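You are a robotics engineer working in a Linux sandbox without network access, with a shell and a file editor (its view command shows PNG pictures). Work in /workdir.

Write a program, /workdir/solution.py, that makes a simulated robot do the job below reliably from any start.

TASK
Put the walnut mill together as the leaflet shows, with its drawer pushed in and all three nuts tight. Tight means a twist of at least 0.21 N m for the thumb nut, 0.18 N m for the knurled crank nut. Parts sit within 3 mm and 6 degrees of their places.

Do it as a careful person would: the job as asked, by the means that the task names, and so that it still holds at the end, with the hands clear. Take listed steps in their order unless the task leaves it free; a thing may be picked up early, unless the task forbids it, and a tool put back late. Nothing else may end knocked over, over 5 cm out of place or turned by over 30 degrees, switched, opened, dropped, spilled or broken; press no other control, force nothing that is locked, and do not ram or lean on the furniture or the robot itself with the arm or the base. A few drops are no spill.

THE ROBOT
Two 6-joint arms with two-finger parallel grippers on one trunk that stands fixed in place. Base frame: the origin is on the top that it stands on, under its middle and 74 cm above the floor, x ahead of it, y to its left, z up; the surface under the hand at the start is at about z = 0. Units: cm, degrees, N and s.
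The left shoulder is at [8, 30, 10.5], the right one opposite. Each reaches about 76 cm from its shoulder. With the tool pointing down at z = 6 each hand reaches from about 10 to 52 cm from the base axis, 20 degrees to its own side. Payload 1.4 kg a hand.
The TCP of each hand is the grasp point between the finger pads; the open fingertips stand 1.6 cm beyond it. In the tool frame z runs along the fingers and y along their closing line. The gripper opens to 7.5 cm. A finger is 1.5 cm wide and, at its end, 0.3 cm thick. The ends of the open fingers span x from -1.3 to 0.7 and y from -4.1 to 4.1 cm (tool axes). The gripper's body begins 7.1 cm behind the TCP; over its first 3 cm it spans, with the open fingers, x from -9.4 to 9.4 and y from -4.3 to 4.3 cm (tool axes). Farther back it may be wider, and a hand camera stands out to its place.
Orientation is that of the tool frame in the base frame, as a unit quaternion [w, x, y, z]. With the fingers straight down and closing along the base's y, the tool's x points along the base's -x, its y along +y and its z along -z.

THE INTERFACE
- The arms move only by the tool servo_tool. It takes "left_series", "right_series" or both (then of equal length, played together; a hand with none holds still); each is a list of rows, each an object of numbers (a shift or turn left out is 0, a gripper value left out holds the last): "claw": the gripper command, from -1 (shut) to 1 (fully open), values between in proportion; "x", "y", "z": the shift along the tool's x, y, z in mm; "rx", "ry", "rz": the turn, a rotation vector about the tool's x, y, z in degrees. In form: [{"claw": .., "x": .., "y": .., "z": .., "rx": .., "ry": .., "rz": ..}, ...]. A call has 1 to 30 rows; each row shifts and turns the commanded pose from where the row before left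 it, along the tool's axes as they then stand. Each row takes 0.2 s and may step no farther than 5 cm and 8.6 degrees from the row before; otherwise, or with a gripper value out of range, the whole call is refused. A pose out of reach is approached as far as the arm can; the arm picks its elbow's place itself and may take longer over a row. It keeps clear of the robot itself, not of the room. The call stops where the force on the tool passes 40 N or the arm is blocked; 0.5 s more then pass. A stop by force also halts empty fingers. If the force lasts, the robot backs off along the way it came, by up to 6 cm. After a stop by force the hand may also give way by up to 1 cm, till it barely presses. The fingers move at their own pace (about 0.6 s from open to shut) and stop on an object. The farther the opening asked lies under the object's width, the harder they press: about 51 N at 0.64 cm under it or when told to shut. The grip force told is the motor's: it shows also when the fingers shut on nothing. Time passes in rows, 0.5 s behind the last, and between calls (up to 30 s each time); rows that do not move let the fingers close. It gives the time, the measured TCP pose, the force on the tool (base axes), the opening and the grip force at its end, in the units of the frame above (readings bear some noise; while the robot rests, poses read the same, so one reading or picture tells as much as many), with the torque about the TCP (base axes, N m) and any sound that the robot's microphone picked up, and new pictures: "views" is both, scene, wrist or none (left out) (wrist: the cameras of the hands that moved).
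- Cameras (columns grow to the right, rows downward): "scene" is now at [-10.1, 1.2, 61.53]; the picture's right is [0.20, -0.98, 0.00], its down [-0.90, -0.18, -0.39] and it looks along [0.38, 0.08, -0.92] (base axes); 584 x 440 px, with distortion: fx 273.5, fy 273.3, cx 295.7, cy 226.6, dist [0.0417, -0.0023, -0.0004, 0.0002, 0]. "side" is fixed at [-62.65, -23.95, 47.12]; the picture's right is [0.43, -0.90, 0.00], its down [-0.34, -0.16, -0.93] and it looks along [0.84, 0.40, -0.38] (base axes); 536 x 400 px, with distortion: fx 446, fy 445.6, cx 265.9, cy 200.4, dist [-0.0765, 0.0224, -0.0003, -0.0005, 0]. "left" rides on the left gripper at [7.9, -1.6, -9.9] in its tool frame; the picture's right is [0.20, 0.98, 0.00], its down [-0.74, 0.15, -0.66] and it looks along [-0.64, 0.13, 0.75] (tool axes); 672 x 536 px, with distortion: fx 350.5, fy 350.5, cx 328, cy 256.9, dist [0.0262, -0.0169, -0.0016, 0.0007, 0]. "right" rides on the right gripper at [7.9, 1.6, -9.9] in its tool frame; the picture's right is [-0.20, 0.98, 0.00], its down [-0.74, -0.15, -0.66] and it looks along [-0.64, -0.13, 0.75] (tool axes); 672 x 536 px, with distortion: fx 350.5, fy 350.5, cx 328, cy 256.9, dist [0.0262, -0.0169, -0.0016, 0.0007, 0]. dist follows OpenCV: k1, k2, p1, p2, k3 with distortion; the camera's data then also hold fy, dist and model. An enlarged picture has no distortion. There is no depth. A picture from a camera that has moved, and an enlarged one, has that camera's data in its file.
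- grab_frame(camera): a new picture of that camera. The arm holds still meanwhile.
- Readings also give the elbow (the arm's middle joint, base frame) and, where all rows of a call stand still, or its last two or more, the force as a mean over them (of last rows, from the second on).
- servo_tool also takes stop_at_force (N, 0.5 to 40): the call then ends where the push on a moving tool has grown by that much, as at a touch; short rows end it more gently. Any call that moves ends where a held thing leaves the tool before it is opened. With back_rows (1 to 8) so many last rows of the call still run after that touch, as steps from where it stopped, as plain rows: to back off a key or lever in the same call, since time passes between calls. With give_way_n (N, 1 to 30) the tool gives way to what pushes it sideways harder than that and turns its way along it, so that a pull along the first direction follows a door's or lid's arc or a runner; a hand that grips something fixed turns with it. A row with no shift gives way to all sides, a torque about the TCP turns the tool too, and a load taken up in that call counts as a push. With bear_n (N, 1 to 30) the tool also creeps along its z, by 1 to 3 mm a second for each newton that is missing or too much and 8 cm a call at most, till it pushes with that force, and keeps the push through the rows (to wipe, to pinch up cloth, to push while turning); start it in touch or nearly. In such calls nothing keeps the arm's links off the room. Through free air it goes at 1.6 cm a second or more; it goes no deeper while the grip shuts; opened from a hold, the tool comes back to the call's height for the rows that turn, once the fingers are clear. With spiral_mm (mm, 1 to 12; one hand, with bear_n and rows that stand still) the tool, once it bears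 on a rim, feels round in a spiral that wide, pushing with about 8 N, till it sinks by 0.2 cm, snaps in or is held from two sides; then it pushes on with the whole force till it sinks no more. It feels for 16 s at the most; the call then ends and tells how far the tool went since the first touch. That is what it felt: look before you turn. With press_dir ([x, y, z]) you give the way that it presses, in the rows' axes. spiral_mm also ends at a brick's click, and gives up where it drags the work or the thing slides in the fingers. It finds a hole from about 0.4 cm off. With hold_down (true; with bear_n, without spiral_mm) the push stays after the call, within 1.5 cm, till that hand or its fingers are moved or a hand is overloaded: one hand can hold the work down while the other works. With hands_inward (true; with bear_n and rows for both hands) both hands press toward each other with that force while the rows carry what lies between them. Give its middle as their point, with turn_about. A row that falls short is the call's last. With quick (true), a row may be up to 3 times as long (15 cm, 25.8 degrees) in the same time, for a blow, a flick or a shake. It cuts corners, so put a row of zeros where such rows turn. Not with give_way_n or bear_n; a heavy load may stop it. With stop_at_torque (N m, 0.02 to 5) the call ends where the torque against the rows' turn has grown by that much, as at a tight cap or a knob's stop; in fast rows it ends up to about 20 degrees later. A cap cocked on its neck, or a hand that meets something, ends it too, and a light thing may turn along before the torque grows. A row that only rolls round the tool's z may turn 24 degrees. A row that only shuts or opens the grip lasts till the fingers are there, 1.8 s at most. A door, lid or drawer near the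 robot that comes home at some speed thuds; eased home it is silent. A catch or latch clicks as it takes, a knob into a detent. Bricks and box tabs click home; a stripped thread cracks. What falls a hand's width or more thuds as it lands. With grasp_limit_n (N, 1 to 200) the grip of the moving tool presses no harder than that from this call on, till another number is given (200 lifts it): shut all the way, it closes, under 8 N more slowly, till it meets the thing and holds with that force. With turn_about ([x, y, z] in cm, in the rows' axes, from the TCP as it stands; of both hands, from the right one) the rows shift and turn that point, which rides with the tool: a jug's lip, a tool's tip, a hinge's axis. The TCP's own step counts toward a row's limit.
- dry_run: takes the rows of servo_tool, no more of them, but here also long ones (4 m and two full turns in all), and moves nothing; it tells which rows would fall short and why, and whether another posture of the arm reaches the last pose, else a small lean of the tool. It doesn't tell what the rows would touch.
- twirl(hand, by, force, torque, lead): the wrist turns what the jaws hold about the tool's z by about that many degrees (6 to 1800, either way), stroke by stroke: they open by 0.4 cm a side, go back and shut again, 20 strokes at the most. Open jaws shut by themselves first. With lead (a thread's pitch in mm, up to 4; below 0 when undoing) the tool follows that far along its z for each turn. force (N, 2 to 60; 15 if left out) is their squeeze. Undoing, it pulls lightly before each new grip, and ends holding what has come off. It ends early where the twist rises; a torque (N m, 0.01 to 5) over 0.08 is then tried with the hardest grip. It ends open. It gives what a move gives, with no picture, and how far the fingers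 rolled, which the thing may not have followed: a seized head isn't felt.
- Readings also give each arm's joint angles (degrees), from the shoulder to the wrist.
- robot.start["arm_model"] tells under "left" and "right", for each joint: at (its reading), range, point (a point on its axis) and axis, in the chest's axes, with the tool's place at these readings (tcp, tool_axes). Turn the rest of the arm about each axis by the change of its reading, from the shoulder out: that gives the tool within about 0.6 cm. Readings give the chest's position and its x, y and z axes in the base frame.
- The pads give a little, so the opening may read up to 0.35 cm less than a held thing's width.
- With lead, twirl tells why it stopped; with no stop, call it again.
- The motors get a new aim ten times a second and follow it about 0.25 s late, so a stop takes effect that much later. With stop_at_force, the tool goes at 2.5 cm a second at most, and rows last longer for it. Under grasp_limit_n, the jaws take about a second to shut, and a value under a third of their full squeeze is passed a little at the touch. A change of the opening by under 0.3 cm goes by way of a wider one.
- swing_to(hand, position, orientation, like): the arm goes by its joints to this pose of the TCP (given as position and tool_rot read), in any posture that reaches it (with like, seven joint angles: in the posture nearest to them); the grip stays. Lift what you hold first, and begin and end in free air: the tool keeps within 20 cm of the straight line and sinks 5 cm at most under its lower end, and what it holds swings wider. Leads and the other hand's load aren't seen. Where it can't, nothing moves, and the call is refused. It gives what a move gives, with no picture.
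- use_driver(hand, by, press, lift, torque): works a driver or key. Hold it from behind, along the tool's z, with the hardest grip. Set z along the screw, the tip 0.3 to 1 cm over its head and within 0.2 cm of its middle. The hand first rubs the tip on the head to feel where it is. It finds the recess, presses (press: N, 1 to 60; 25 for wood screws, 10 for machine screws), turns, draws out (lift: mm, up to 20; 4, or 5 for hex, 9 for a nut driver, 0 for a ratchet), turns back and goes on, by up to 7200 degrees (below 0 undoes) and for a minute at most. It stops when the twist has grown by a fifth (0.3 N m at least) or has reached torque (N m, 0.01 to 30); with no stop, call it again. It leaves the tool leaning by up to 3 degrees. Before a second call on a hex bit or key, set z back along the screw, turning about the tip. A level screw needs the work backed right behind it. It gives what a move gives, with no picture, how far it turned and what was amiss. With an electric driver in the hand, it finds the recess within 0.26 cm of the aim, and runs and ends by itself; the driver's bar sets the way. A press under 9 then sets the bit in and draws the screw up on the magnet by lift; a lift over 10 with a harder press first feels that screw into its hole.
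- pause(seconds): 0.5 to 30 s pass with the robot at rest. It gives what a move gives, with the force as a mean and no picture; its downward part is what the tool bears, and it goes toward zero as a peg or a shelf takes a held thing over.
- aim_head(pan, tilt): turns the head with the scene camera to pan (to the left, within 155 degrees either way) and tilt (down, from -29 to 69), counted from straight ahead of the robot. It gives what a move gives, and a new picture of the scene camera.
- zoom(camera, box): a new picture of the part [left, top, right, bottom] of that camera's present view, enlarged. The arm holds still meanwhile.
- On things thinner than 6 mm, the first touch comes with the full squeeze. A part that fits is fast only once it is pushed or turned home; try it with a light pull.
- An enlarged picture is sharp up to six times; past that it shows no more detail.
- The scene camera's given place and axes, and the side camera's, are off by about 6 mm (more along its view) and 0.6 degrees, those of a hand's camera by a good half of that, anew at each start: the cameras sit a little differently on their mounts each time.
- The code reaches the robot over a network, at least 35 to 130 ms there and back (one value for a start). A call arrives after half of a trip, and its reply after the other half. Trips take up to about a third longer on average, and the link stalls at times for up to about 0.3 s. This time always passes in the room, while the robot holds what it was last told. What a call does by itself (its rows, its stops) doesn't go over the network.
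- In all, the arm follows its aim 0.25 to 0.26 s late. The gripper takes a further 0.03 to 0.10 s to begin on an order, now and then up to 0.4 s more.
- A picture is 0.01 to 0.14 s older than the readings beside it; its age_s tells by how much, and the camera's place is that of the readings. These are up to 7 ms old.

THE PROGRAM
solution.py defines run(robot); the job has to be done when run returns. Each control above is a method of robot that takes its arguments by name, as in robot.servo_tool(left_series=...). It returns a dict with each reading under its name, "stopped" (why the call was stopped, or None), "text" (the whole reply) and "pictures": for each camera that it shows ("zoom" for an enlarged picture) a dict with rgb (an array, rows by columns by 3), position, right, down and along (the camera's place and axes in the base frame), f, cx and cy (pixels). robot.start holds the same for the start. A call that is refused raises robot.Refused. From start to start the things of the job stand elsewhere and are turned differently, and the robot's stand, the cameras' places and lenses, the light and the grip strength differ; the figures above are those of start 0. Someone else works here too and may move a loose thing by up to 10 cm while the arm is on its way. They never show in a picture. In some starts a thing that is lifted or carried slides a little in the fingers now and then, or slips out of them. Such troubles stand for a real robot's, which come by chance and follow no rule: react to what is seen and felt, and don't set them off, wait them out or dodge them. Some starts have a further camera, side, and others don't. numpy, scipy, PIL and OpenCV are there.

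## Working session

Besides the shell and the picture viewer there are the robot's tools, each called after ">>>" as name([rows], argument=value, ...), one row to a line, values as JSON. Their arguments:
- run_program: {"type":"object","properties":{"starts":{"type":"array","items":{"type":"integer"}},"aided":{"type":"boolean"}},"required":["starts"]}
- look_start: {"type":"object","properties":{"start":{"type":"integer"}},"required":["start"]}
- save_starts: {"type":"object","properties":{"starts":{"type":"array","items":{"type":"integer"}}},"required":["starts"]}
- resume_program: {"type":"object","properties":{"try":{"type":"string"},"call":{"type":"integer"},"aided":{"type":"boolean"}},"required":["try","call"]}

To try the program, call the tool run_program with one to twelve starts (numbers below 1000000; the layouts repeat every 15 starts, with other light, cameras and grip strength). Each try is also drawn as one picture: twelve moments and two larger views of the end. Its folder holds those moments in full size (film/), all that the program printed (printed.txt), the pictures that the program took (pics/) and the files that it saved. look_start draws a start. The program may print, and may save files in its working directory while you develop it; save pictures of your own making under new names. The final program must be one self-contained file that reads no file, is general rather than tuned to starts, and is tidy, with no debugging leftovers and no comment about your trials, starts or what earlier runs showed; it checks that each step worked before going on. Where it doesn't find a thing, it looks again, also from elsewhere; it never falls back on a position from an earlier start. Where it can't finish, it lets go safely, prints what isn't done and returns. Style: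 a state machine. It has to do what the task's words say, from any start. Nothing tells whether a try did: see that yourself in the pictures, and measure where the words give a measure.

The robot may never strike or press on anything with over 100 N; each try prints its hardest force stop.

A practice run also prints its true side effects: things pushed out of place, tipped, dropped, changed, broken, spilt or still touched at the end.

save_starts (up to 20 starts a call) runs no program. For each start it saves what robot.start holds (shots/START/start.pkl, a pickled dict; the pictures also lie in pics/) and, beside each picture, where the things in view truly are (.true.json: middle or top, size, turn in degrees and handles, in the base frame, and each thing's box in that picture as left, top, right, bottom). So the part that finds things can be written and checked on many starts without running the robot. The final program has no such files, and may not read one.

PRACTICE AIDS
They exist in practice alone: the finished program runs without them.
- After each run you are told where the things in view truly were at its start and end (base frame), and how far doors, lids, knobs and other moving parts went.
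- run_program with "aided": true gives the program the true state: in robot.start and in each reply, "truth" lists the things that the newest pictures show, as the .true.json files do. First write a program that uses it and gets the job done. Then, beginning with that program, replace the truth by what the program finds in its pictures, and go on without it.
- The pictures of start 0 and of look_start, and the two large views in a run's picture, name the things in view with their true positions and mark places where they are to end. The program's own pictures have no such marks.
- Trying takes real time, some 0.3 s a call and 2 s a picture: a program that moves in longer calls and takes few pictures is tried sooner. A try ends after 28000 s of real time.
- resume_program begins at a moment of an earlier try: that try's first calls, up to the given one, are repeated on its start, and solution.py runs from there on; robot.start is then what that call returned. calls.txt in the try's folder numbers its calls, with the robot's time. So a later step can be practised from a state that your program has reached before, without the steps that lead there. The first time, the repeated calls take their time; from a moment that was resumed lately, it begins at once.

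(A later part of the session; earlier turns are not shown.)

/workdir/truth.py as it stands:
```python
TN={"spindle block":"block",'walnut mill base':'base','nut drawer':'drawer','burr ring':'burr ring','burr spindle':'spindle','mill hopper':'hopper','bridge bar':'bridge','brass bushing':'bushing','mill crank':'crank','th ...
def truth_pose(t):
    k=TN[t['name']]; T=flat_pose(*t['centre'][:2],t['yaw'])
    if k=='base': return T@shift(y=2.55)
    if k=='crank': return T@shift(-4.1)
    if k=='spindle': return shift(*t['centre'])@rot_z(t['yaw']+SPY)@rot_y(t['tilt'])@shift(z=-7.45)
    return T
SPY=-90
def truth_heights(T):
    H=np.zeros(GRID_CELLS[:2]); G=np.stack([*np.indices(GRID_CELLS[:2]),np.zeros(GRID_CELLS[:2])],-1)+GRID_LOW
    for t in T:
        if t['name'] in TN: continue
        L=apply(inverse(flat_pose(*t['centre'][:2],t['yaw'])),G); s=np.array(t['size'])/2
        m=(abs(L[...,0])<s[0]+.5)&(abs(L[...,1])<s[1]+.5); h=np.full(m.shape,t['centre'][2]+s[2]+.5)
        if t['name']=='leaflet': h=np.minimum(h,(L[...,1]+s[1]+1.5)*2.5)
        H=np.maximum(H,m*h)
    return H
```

```bash
cd /workdir && ls -la && wc -l src/*.py *.py && cat build.sh && cat hooks.py
```

```text
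total 160
drwxr-xr-x 10 agent agent  4096 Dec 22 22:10 .
drwxr-xr-x 22 root  root   4096 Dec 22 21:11 ..
drwxr-xr-x  2 agent agent  4096 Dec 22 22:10 __pycache__
-rwxr-xr-x  1 agent agent   271 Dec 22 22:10 build.sh
-rw-r--r--  1 agent agent  4680 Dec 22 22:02 dev.py
drwxr-xr-x  2 agent agent  4096 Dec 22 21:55 exp
-rw-r--r--  1 agent agent  7080 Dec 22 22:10 hooks.py
drwxr-xr-x  2 agent agent  4096 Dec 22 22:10 keep
-rw-r--r--  1 agent agent   769 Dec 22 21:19 mont.py
-rw-r--r--  1 agent agent  1240 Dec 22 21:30 ortho.py
drwxr-xr-x  2 agent agent  4096 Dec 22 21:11 pics
-rw-r--r--  1 agent agent  1236 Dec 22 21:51 plot.py
drwxr-xr-x 32 agent agent  4096 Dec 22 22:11 runs
drwxr-xr-x 17 agent agent  4096 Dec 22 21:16 shots
-rw-r--r--  1 agent agent 80765 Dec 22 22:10 solution.py
drwxr-xr-x  2 agent agent  4096 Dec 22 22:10 src
drwxr-xr-x  3 agent agent  4096 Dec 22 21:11 start0
-rw-r--r--  1 agent agent  1046 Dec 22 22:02 truth.py
   243 src/s10_geom.py
   202 src/s20_shapes.py
    47 src/s25_parts.py
   151 src/s28_frames.py
   210 src/s30_fit.py
   176 src/s40_arm.py
    81 src/s45_kinds.py
   258 src/s50_plan.py
   168 src/s70_skills.py
    83 src/s80_job.py
    82 dev.py
   116 hooks.py
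    14 mont.py
    24 ortho.py
    17 plot.py
  1736 solution.py
    17 truth.py
  3625 total
#!/bin/bash
# usage: build.sh "dict(cfg)" [experiment file]   |  build.sh final
cd /workdir
if [ "$1" = final ]; then cat src/s*.py > solution.py; else { cat src/s*.py hooks.py $2; echo "CFG=$1"; } > solution.py; fi
python3 -m py_compile solution.py && wc -l solution.py

# ---- development hooks ----
import pickle,sys,os,traceback,types,re
exec(open('/workdir/truth.py').read())
np.set_printoptions(precision=2,suppress=True,linewidth=200)
G=globals()
STATIC={**{n:v for n,v in G.items() if isinstance(v,(Shape,Kind))},**{'K'+n:k for n,k in KINDS.items()},**{'F%d'%n:k for n,k in FINGERS.items()},**{'S%d'%n:k for n,k in enumerate(STEPS)}}
class Pk(pickle.Pickler):
    def persistent_id(s,o):
        if isinstance(o,Log): return ('robot',)
        if isinstance(o,type) and G.get(o.__name__) is o and o.__module__==Log.__module__: return ('class',o.__name__)
        if isinstance(o,(Shape,Kind,Step)):
            for n,v in STATIC.items():
                if v is o: return ('static',n)
        if isinstance(o,np.ndarray) and o.size>200000: return ('big',)
def dump(o,f):
    with open(f,'wb') as h: Pk(h).dump(o)
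def undump(f,robot=None):
    class U(pickle.Unpickler):
        def persistent_load(s,p): return robot if p[0]=='robot' else G[p[1]] if p[0]=='class' else STATIC[p[1]] if p[0]=='static' else None
    return U(open(f,'rb')).load()
def _gs(s):
    d={k:v for k,v in s.__dict__.items() if k in('focal','centre','camera','size')}
    if getattr(s,'keep',0): d['png']=cv2.imencode('.png',np.dstack([s.rgb,s.masked]),[cv2.IMWRITE_PNG_COMPRESSION,1])[1].tobytes()
    return d
def _ss(s,d):
    s.__dict__.update(d)
    if 'png' in d: a=cv2.imdecode(np.frombuffer(d['png'],np.uint8),-1); s.rgb=a[...,:3].copy(); s.masked=a[...,3].copy()
    else: s.masked=np.zeros(s.size[::-1],np.uint8)
Picture.__getstate__=_gs; Picture.__setstate__=_ss
class Log:
    n=0; f=None
    def __init__(s,robot): s.r=robot; s.start=robot.start; s.Refused=robot.Refused; s.truth=robot.start.get('truth'); s.L=[]
    def __getattr__(s,n):
        f=getattr(s.r,n)
        def g(**k):
            Log.n+=1; r=f(**k)
            if r.get('truth'): s.truth=r['truth']
            s.L.append((Log.n,n,k,{a:b for a,b in r.items() if a!='pictures'}))
            for l in r.get('text','').split('\n'):
                if not l.startswith(('left_','right_','clock','chest','head','left joints','right joints','taken')) and 'of its own' not in l: say('  !!',l[:300])
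            return r
        return g
def say(*a):
    if Log.f: print(Log.n,*a,file=Log.f,flush=True)
    else: print(*a)
def wrapm(cls,name,after):
    f=getattr(cls,name)
    def g(s,*a,**k): r=f(s,*a,**k); after(s,r,*a,**k); return r
    setattr(cls,name,g)
def _sent(s,r,aims,*a,**k):
    who='<'.join(f.name for f in traceback.extract_stack()[::-1] if f.name not in('g','_sent','send'))
    o=''
    if s.held and JOB.seat: 
        d=inverse(JOB.seat.world)@s.held.world; o=f'off {s.held.place-JOB.seat.place} rot {JOB.seat.world[:3,:3]@rotvec_of(d)}'
    say(' ','<'.join(who.split('<')[:2]),s.side[0],len(aims),'pad',s.pad,'lag',s.lag,'w',s.width,'F',np.array(s.reply[s.side+'_ft_force']),'Tz',s.reply[s.side+'_torque'][2],o)
def drawfit(P,sights,w=480):
    k=w/P.size[0]; im=cv2.resize((255*(P.rgb[:,:,::-1]/255)**.7).astype(np.uint8),None,fx=k,fy=k,interpolation=cv2.INTER_AREA)
    for s in sights:
        if s.picture is not P: continue
        px=(P.project(apply(s.body.world,s.points))[0]+.5)*k-.5
        for (u,v),m in zip(np.clip(px,-9,9000),s.matched): cv2.circle(im,(int(u*8),int(v*8)),5,(0,255,0) if m else (0,0,255),-1,cv2.LINE_AA,3)
    return cv2.resize(im,(w,int(w*.78)))
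def nameof(b): return b.kind.name if hasattr(b,'kind') else 'f'
def hook_match():
    m=Worker.match; last={}
    wrapm(Fit,'refine',lambda s,r,*a: last.update(F=s))
    def g(s,pictures,needed,*a,**k):
        tag=f'{Log.n:04d}'
        if not os.path.exists(f'look/{tag}.pkl'):
            for P in pictures: P.keep=1
            dump((s,pictures,needed,a,k),f'look/{tag}.pkl')
            for P in pictures: P.keep=0
        b=needed[0]; w0=b.world; l0=b.local.copy(); arm=next((x for x in s.arms.values() if x.camera is pictures[-1].camera),s.arms['left']); h0=arm.pad
        r=m(s,pictures,needed,*a,**k); F=last['F']
        cv2.imwrite(f'look/{tag}.jpg',np.hstack([drawfit(P,F.sights) for P in pictures]))
        T=[t for t in (s.robot.truth or []) if TN.get(t['name'])==nameof(b)]; o=''
        if T: t=min(T,key=lambda t:norm(t['centre']-b.middle)); o=f"true-est {t['centre']-b.middle} tilt {t['tilt']}/{tilt_of(b.world):.1f}"
        say('  LOOK',r,' '.join(f'{nameof(x)[:7]}={F.support(x):.2f}' for x in dict.fromkeys([b]+[q.body for q in F.sights]) if x is b or x is s.mill),'/'.join(f'{F.support(b,P):.1f}' for P in pictures),'dhand',arm.pad-h0,'dlocal',twist_of(inverse(l0)@b.local),o)
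        return r
    Worker.match=g
def truth_survey(s):
    T=json.load(open('/workdir/keep/truths.json')); t0=[t for t in s.robot.start['truth'] if 'base' in t['name']][0]
    T=min(T,key=lambda L:sum(norm(np.subtract(t['centre'],t0['centre']))+abs(t['yaw']-t0['yaw']) for t in L if 'base' in t['name']))
    for t in T:
        if t['name'] in TN:
            p=next(p for p in s.parts if p.kind.name==TN[t['name']] and not p.found); p.put(s.table,truth_pose(t)).loosen_flat(.15,1); p.found=True
            if p.kind.name=='spindle': p.loosen(.1,1)
    s.room.set_clutter(truth_heights(T)); s.room.rest={'left':vec(20,-35,100,55,0,0),'right':vec(-20,-35,100,55,0,0)}
    for a in s.arms.values(): s.park(a)
    s.match([s.scene.whole(),s.scene.close_up(s.mill.middle,16)],[s.mill],[p for p in s.parts if p.found and p is not s.mill])
    return s.choose
import json
def run(robot):
    global JOB
    R=Log(robot); Log.f=open('trace.txt','w'); os.makedirs('look',exist_ok=True); os.makedirs('ck',exist_ok=True); t0=time.time()
    cv2.setNumThreads(1)
    wrapm(Arm,'send',_sent); hook_match()
    if CFG.get('truth'): Job.survey=truth_survey; truth_survey.__name__='survey'
    if CFG.get('resume'):
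        f=CFG['resume']; JOB,name=undump(f,R); Log.n=int(re.findall(r'ck/(\d+)',f)[0]); JOB.room.set_clutter(JOB.room.heights)
    else: JOB,name=Job(R),'prepare'; JOB.done=CFG.get('first',0)
    def enter(s,state):
        name=state.__name__; dump((s,name),f'ck/{Log.n:04d}_{name}.pkl'); c=s.carry
        say('STATE',name,STEPS[min(s.done,len(STEPS)-1)].name,f't={time.time()-t0:.0f} cpu={time.process_time():.0f}',f'{c.part.kind.name} {c.arm.side} cost {c.cost:.1f} final {c.final} w {c.width} pad {apply(c.grip,PAD)} q {solve(c.arm.side,c.part.world@c.grip).round()} -> {solve(c.arm.side,c.goal@c.grip).round()}' if name=='fetch' else '')
        if CFG.get('until') and eval(CFG['until']): raise KeyboardInterrupt
    try:
        if 'experiment' in G: experiment(JOB,R)
        elif hasattr(Job,'enter'):
            e=Job.enter; Job.enter=lambda s,state:(enter(s,state),e(s,state))[1]; JOB.work(getattr(JOB,name))
        else:
            state=getattr(JOB,name)
            while state: enter(JOB,state); state=state()
    except KeyboardInterrupt: print('until',JOB.done,round(time.time()-t0))
    except Exception: say(traceback.format_exc()); print(traceback.format_exc()[-400:])
    finally: dump((JOB,'choose'),f'ck/{Log.n:04d}_end.pkl'); pickle.dump(R.L,open('log.pkl','wb'))
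```

```bash
cd /workdir && cat src/s10_geom.py src/s20_shapes.py src/s25_parts.py
```

```text
import math
import time
from functools import cached_property

import cv2
import numpy as np
from scipy import fft, ndimage
from scipy.sparse.csgraph import dijkstra
from scipy.spatial import ConvexHull
from scipy.spatial.distance import cdist
from scipy.spatial.transform import Rotation

# ----------------------------------------------------------------------------
# Geometry. Lengths are in cm, angles in degrees, poses are 4 x 4 matrices.
# ----------------------------------------------------------------------------

UP = np.array([0.0, 0.0, 1.0])
SIDES = ("left", "right")


def vec(*values):
    return np.array(values, float)


def norm(v):
    return float(np.linalg.norm(v))


def unit(v):
    return np.asarray(v, float) / max(norm(v), 1e-12)


def wrap(angle, period=360.0):
    return (angle + period / 2) % period - period / 2


def turn(rotvec):
    """The rotation matrix of a rotation vector."""
    return cv2.Rodrigues(np.radians(np.asarray(rotvec, float)))[0]


def rotvec_of(rot):
    return Rotation.from_matrix(rot[:3, :3]).as_rotvec(degrees=True)


def pose(rot=None, at=(0, 0, 0)):
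    out = np.eye(4)
    if rot is not None:
        out[:3, :3] = rot[:3, :3]
    out[:3, 3] = at
    return out


def shift(x=0.0, y=0.0, z=0.0):
    return pose(None, (x, y, z))


def moved(poses, by):
    """One or many poses, shifted along the base's axes."""
    out = np.array(poses)
    out[..., :3, 3] += by
    return out


def hinge(axis, angle):
    """Poses turned about a coordinate axis by one or many angles."""
    out = np.zeros(np.shape(angle) + (4, 4)) + np.eye(4)
    i, j = (axis + 1) % 3, (axis + 2) % 3
    out[..., i, i] = out[..., j, j] = np.cos(np.radians(angle))
    out[..., j, i] = np.sin(np.radians(angle))
    out[..., i, j] = -out[..., j, i]
    return out


def rot_x(angle):
    return hinge(0, angle)


def rot_y(angle):
    return hinge(1, angle)


def rot_z(angle):
    return hinge(2, angle)


def flat_pose(x, y, yaw=0.0, z=0.0):
    return shift(x, y, z) @ rot_z(yaw)


def twisted(twist):
    """The pose of six numbers: a shift and a rotation vector."""
    return pose(turn(twist[3:]), twist[:3])


def twist_of(t):
    return vec(*t[:3, 3], *rotvec_of(t))


def twist_map(t):
    """Takes a small twist of a frame to the twist of the pose t that hangs on it."""
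    out = np.kron(np.eye(2), t[:3, :3].T)
    out[:3, 3:] = np.radians(t[:3, :3].T @ np.cross(np.eye(3), t[:3, 3]).T)
    return out


def inverse(t):
    return np.linalg.inv(t)


def apply(t, points):
    """Points moved by one pose, or by each of many."""
    turned = np.asarray(points, float) @ np.swapaxes(t[..., :3, :3], -1, -2)
    return turned + (t[:3, 3] if t.ndim == 2 else t[..., None, :3, 3])


def yaw_of(t):
    return math.degrees(math.atan2(t[1, 0] - t[0, 1], t[0, 0] + t[1, 1]))


def bearing(v):
    return math.degrees(math.atan2(v[1], v[0]))


def heading(angle):
    return vec(math.cos(math.radians(angle)), math.sin(math.radians(angle)), 0)


def angle_between(a, b):
    return math.degrees(math.atan2(norm(np.cross(a, b)), float(np.dot(a, b))))


def tilt_of(t):
    return angle_between(t[:3, 2], UP)


def gap(a, b):
    """How far two poses lie apart: distance and angle."""
    return norm(a[:3, 3] - b[:3, 3]), norm(rotvec_of(a[:3, :3].T @ b[:3, :3]))


def blend(a, b, share):
    rot = a[:3, :3] @ turn(share * rotvec_of(a[:3, :3].T @ b[:3, :3]))
    return pose(rot, a[:3, 3] + share * (b[:3, 3] - a[:3, 3]))


def aligning(a, b):
    """The least rotation that takes the direction a to b."""
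    return turn(unit(np.cross(a, b)) * angle_between(a, b))


def turned_about(rot, point):
    return pose(rot, point - rot[:3, :3] @ point)


DOWN = pose(np.diag([-1.0, 1.0, -1.0]))


def tool_pose(at, azimuth, lean=0.0):
    """The tool at a point, its fingers leaning from straight down toward an azimuth."""
    return pose(rot_z(azimuth) @ rot_y(-lean) @ DOWN, at)


# ----------------------------------------------------------------------------
# Kinematics. Joints: swivel, shoulder, elbow, pitch, yaw, roll, counted alike for both arms.
# ----------------------------------------------------------------------------

ROOT = {"left": vec(6, 30, 10.5), "right": vec(6, -30, 10.5)}
SHOULDER_OUT, UPPER_ARM, FOREARM, FOREARM_RISE = 2.0, 26.4, 24.5, 6.0
WRIST, HAND, HAND_OFFSET = 7.4, 16.63, 4.4
JOINT_LOW = {"left": vec(-173, -88, 16, -88, -88, -118), "right": vec(-148, -88, 16, -88, -88, -118)}
JOINT_HIGH = {"left": vec(148, 118, 175, 88, 88, 118), "right": vec(173, 118, 175, 88, 88, 118)}


def joints_from_reading(side, reading):
    mirror = 1.0 if side == "right" else -1.0
    a = reading
    return vec(mirror * a[0], a[1], a[3], a[4], mirror * (a[5] - 90), mirror * a[6])


def links(side, q):
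    """For one or many postures, the frames of swivel, upper arm, forearm, wrist, hand root, hand and tool."""
    q = np.moveaxis(np.asarray(q, float), -1, 0)
    swivel = shift(*ROOT[side]) @ rot_z(q[0])
    upper = swivel @ moved(rot_y(q[1]), (SHOULDER_OUT, 0, 0))
    fore = upper @ moved(rot_y(q[2] - 90), (0, 0, UPPER_ARM))
    wrist = fore @ moved(rot_y(q[3] - 90), (FOREARM, 0, FOREARM_RISE))
    root = wrist @ moved(rot_x(-q[4]), (0, 0, -WRIST))
    hand = root @ rot_z(-q[5])
    tool = hand @ pose(DOWN, (-HAND_OFFSET, 0, -HAND))
    return swivel, upper, fore, wrist, root, hand, tool


def forward(side, q):
    return links(side, q)[-1]


def solve(side, tools):
    """The joint angles for one or many tool poses; where the arm is too short, the elbow is past its end."""
    tools = np.asarray(tools, float)
    x, z = tools[..., :3, 0], tools[..., :3, 2]
    w = tools[..., :3, 3] - HAND_OFFSET * x - HAND * z - ROOT[side]
    swivel = np.arctan2(w[..., 1], w[..., 0])
    c, s = np.cos(swivel), np.sin(swivel)
    z_out, z_side = z[..., 0] * c + z[..., 1] * s, z[..., 1] * c - z[..., 0] * s
    x_out, x_side = x[..., 0] * c + x[..., 1] * s, x[..., 1] * c - x[..., 0] * s
    lean = np.arctan2(z_out, -z[..., 2])
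    yaw = -np.arcsin(np.clip(z_side, -1, 1))
    x_ahead = x_out * np.cos(lean) + x[..., 2] * np.sin(lean)
    x_up = x[..., 2] * np.cos(lean) - x_out * np.sin(lean)
    roll = np.arctan2(x_side * np.cos(yaw) - x_up * np.sin(yaw), -x_ahead)
    out = np.hypot(w[..., 0], w[..., 1]) - WRIST * np.sin(lean) - SHOULDER_OUT
    up = w[..., 2] + WRIST * np.cos(lean)
    fore = math.hypot(FOREARM, FOREARM_RISE)
    bend = np.arccos(np.clip((out ** 2 + up ** 2 - UPPER_ARM ** 2 - fore ** 2) / (2 * UPPER_ARM * fore), -1, 1))
    shoulder = np.arctan2(out, up) - np.arctan2(fore * np.sin(bend), UPPER_ARM + fore * np.cos(bend))
    elbow = bend + math.atan2(FOREARM_RISE, FOREARM)
    pitch = math.pi - lean - shoulder - elbow
    return np.degrees(np.stack([swivel, shoulder, elbow, pitch, yaw, roll], -1))


def joint_room(side, q):
    """How many degrees the joints keep from their ends (negative: out of reach)."""
    return np.minimum(q - JOINT_LOW[side], JOINT_HIGH[side] - q).min(-1)


def read_tool(reply, side):
    w, x, y, z = reply[side + "_tool_rot"]
    return pose(Rotation.from_quat([x, y, z, w]).as_matrix(), reply[side + "_position"])


def row_between(a, b):
    """The servo row that takes the commanded pose a to b."""
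    step = inverse(a) @ b
    return dict(zip(("x", "y", "z", "rx", "ry", "rz"), map(float, (*step[:3, 3] * 10, *rotvec_of(step)))))


def jacobian(side, q):
    """The tool's shift (cm) and turn (degrees), in base axes, for a degree of each joint."""
    *frames, tool = links(side, q)
    axes = np.array([sign * f[:3, k] for f, k, sign in zip(frames, (2, 1, 1, 1, 0, 2), (1, 1, 1, 1, -1, -1))])
    arms = tool[:3, 3] - np.array([f[:3, 3] for f in frames])
    return np.vstack([np.radians(np.cross(axes, arms)).T, axes.T])


# ----------------------------------------------------------------------------
# Solid models: they give the edges to look for, what hides what, and clearances.
# ----------------------------------------------------------------------------

EDGE_STEP = 0.12


class Solid:
    """A primitive at a pose within its shape, less the primitives cut out of it."""

    def __init__(self, low, high, at, cuts, colour):
        self.low, self.high = np.asarray(low, float), np.asarray(high, float)
        self.at = np.eye(4) if at is None else at
        self.back = inverse(self.at)
        self.cuts, self.colour = cuts, colour

    def contains(self, points):
        inside = self.fills(apply(self.back, points))
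        for cut in self.cuts:
            inside[inside] = ~cut.contains(points[inside])
        return inside

    def blocks(self, points, eye):
        """Which of the points this solid hides from the eye."""
        local = apply(self.back, points)
        ray = apply(self.back, eye) - local + 1e-9
        a, b = (self.low - local) / ray, (self.high - local) / ray
        enter = np.maximum(np.minimum(a, b).max(1), 0)
        leave = np.minimum(np.maximum(a, b).min(1), 1)
        hit = leave > enter
        if hit.any():
            share = enter[hit, None] + (leave - enter)[hit, None] * np.linspace(0.01, 0.99, 24)
            hit[hit] = self.contains(points[hit, None] + share[..., None] * (eye - points[hit, None])).any(1)
        return hit

    def placed(self, points, tangents):
        points, tangents = np.vstack([np.zeros((0, 3))] + points), np.vstack([np.zeros((0, 3))] + tangents)
        return apply(self.at, points), tangents @ self.at[:3, :3].T

    def lines(self, pairs):
        points, tangents = [], []
        for a, b in pairs:
            n = max(1, round(norm(b - a) / EDGE_STEP))
            points.append(a + (b - a) * ((np.arange(n) + 0.5) / n)[:, None])
            tangents.append(np.tile(unit(b - a), (n, 1)))
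        return self.placed(points, tangents)

    def outline(self, eye):
        return self.lines([])


class Prism(Solid):
    """The convex solid between two polygons whose corners correspond."""

    def __init__(self, first, second, at=None, cuts=(), colour=None):
        self.first, self.second = np.array(first, float), np.array(second, float)
        self.corners = np.vstack([self.first, self.second])
        self.planes = np.unique(ConvexHull(self.corners).equations.round(6), axis=0)
        super().__init__(self.corners.min(0), self.corners.max(0), at, cuts, colour)

    def fills(self, local):
        return (local @ self.planes[:, :3].T < -self.planes[:, 3]).all(-1)

    def creases(self):
        a, b = self.first, self.second
        return self.lines([*zip(a, b), *zip(a, np.roll(a, 1, 0)), *zip(b, np.roll(b, 1, 0))])


def box(x, y, z, **more):
    """A box; each extent is a pair of bounds or a half width."""
    (x0, x1), (y0, y1), (z0, z1) = [e if isinstance(e, tuple) else (-e, e) for e in (x, y, z)]
    plan = [(x0, y0), (x1, y0), (x1, y1), (x0, y1)]
    return Prism([(*p, z0) for p in plan], [(*p, z1) for p in plan], **more)


class Lathe(Solid):
    """A solid of revolution about z, from (radius, height) pairs in rising order."""

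    def __init__(self, *profile, at=None, cuts=(), colour=None):
        self.radii, self.heights = np.array(profile, float).T
        self.heights = self.heights + 1e-6 * np.arange(len(profile))
        r = self.radii.max()
        ring = np.array([heading(a) for a in range(0, 360, 20)])
        self.corners = np.vstack([ring * r + UP * z for r, z in profile])
        super().__init__((-r, -r, self.heights[0]), (r, r, self.heights[-1]), at, cuts, colour)

    def fills(self, local):
        return np.hypot(local[..., 0], local[..., 1]) < np.interp(local[..., 2], self.heights, self.radii, 0, 0)

    def creases(self):
        points, tangents = [], []
        for r, z in zip(self.radii, self.heights):
            a = np.linspace(0, 2 * math.pi, max(12, round(2 * math.pi * r / EDGE_STEP)), endpoint=False)
            points.append(np.stack([r * np.cos(a), r * np.sin(a), z + 0 * a], 1))
            tangents.append(np.stack([-np.sin(a), np.cos(a), 0 * a], 1))
        return self.placed(points, tangents)

    def outline(self, eye):
        eye = apply(self.back, eye)
        pairs = []
        for r0, r1, z0, z1 in zip(self.radii, self.radii[1:], self.heights, self.heights[1:]):
            cosine = (r0 + (r1 - r0) * (eye[2] - z0) / (z1 - z0)) / max(norm(eye[:2]), 1e-6)
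            if abs(cosine) < 1 and z1 - z0 > 0.15:
                for sign in (-1, 1):
                    way = heading(bearing(eye) + sign * math.degrees(math.acos(cosine)))
                    pairs.append((way * r0 + UP * z0, way * r1 + UP * z1))
        return self.lines(pairs)


class Shape:
    """A union of solids. Edges within the vague solids are not looked for."""

    def __init__(self, *solids, vague=()):
        self.solids, self.vague = solids, vague
        self.corners = np.vstack([apply(s.at, s.corners) for s in solids])
        self.low, self.high = self.corners.min(0), self.corners.max(0)
        self.middle = (self.low + self.high) / 2
        self.radius = float(np.linalg.norm(self.corners - self.middle, axis=1).max())
        self.cell = min(0.3, self.radius / 20)

    def contains(self, points):
        return np.any([s.contains(points) for s in self.solids], 0)

    def on_surface(self, pieces, creased):
        """Of candidate edge points, those on the surface, with tangents and outward directions."""
        points, tangents = (np.vstack(column) for column in zip(*pieces))
        u = np.cross(tangents, (0.53, 0.31, 0.79))
        u /= np.linalg.norm(u, axis=1, keepdims=True)
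        a = np.linspace(0, 2 * math.pi, 36 if creased else 8, endpoint=False)[:, None]
        around = u[:, None] * np.cos(a) + np.cross(tangents, u)[:, None] * np.sin(a)
        inside = self.contains(points[:, None] + 0.015 * around)
        share = inside.mean(1)
        keep = (share > 0.05) & (share < 0.95) & (abs(share - 0.5) > 0.09 if creased else True)
        for solid in self.vague:
            keep &= ~solid.contains(points)
        out = -(around * inside[..., None]).sum(1)[keep]
        return points[keep], tangents[keep], out / (np.linalg.norm(out, axis=1, keepdims=True) + 1e-9)

    @cached_property
    def creases(self):
        return self.on_surface([p.creases() for s in self.solids for p in (s, *s.cuts)], True)

    def edges(self, eye):
        outline = self.on_surface([s.outline(eye) for s in self.solids], False)
        return [np.vstack(pair) for pair in zip(self.creases, outline)]

    def blocks(self, points, eye):
        ray = points - eye
        share = np.clip(ray @ (self.middle - eye) / (ray ** 2).sum(1), 0, 1)
        open_ = np.flatnonzero(np.linalg.norm(eye + share[:, None] * ray - self.middle, axis=1) < self.radius)
        hidden = np.zeros(len(points), bool)
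        for solid in self.solids:
            if len(open_):
                hit = solid.blocks(points[open_], eye)
                hidden[open_[hit]] = True
                open_ = open_[~hit]
        return hidden

    @cached_property
    def field(self):
        """The first grid point, the signed distances on the grid, and points on the skin."""
        half = np.ceil(((self.high - self.low) / 2 + 1.5) / self.cell)
        axes = [m + self.cell * np.arange(-n, n + 1) for m, n in zip(self.middle, half)]
        grid = np.stack(np.meshgrid(*axes, indexing="ij"), -1)
        inside = self.contains(grid)
        depth = ndimage.distance_transform_edt(inside)
        signed = np.where(inside, 0.5 - depth, ndimage.distance_transform_edt(~inside) - 0.5) * self.cell
        skin = grid[depth == 1]
        skin = skin[np.argsort(-np.linalg.norm(skin - self.middle, axis=1))]
        first = np.unique(np.floor(skin / (self.radius / 3.2)), axis=0, return_index=True)[1]
        return grid[0, 0, 0].copy(), signed.astype(np.float32), skin[first]

    @property
    def skin(self):
        return self.field[2]

    def distance(self, points):
        origin, signed, _ = self.field
        index = (points - origin) / self.cell
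        held = np.clip(index, 0, np.array(signed.shape) - 1)
        near = ndimage.map_coordinates(signed, held.T, order=1)
        return near + 0.8 * self.cell * np.linalg.norm(index - held, axis=1)


class Balls:
    """A rough shape of spheres."""

    def __init__(self, centres, radii):
        self.centres, self.radii = centres, radii

    def blocks(self, points, eye):
        offsets = self.centres - eye
        apart = np.linalg.norm(offsets, axis=1) > self.radii + 2
        length = np.linalg.norm(points - eye, axis=1, keepdims=True)
        along = (points - eye) / length @ offsets[apart].T
        aside = (offsets[apart] ** 2).sum(1) - along ** 2
        return ((aside < self.radii[apart] ** 2) & (along > 0) & (along < length)).any(1)

    def distance(self, points):
        return (cdist(points, self.centres) - self.radii).min(1)


# ----------------------------------------------------------------------------
# The mill's parts. Each has its origin on its axis, at its lower end; the front is toward -y.
# ----------------------------------------------------------------------------

POSTS = (5.4, -5.4)


def rod(radius, low, high, **more):
    return Lathe((radius, low), (radius, high), **more)


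def nut_shape(radius, bore, colour):
    return Shape(Lathe((0.92, 0), (0.92, 0.5), (radius, 0.5), (radius, 1.4), cuts=[rod(bore, 0, 1.4)], colour=colour))


BASE = Shape(
    box(7.5, (-11.55, 6.45), (0, 1.5), colour="red wood"),
    box(6.25, 6.0, (1.5, 9.0), cuts=[box(4.6, (-7, 5), (1.49, 6.0)), rod(2.1, 5, 9.1)], colour="red wood"),
    box(6.9, 6.5, (9.0, 9.6), cuts=[rod(2.0, 9.0, 9.6)], colour="green"),
    rod(3.52, 9.6, 10.4, cuts=[rod(2.72, 9.6, 10.4), box(0.49, 4, (9.6, 10.401))], colour="green"),
    rod(0.87, 6.2, 7.6, cuts=[rod(0.45, 6.4, 7.6)], colour="brass"),
    *[Lathe((0.4, 9.6), (0.4, 18.7), (0.3, 18.8), at=shift(x), colour="steel") for x in POSTS])
DRAWER = Shape(
    box(4.4, (-3.8, 6.65), (0, 3.95), cuts=[box(4.05, (-3.45, 6.3), (0.3, 3.95))], colour="pale wood"),
    box(5.2, (-4.6, -3.8), (0, 4.5), colour="red wood"),
    Lathe((0.9, -6.65), (0.9, -5.75), (0.4, -5.75), (0.4, -4.6), at=shift(z=2.4) @ rot_x(-90), colour="brass"))
RING = Shape(
    rod(2.6, 0, 2, cuts=[rod(1.85, 0, 2)], colour="iron"),
    *[box(0.39, reach, (0, 0.8), colour="iron") for reach in ((2.5, 3.3), (-3.3, -2.5))])
SPINDLE = Shape(
    Lathe((0.4, 0), (0.4, 3.1), (1.65, 3.1), (0.85, 5.5), (0.6, 5.5), (0.6, 12.6), colour="steel"),
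    box(0.4, 0.4, (12.6, 13.3), colour="steel"),
    rod(0.3, 13.3, 14.9, colour="steel"))
HOPPER = Shape(Lathe((3.3, 0), (3.3, 1.2), (3.1, 1.2), (4.3, 4.2), (4.3, 5.4), colour="cream",
                     cuts=[Lathe((2.68, 0), (2.68, 1.2), (4.0, 4.2), (4.0, 5.4))]))
BRIDGE = Shape(box(6.8, 1.5, (0, 1), cuts=[rod(0.96, 0, 1), *[rod(0.48, 0, 1, at=shift(x)) for x in POSTS]],
                   colour="green"))
BUSHING = Shape(Lathe((0.87, 0), (0.87, 1), (1.3, 1), (1.3, 2.1), cuts=[rod(0.65, 0, 2.1)], colour="brass"))
CRANK = Shape(
    rod(1.3, 0, 0.8, cuts=[box(0.43, 0.43, (0, 0.8))], colour="green"),
    box((0.9, 9.3), 0.82, (0, 0.7), colour="green"),
    Lathe((0.6, 0.7), (1.26, 2.15), (1.26, 3.75), (0.8, 4.4), at=shift(8.25), colour="pale wood"))
THUMB_NUT = nut_shape(1.48, 0.48, "black")
CRANK_NUT = nut_shape(1.27, 0.385, "steel")
BLOCK = Shape(box(3.5, 3.5, (0, 3), cuts=[rod(0.48, 0, 3)], colour="pale wood"))
```

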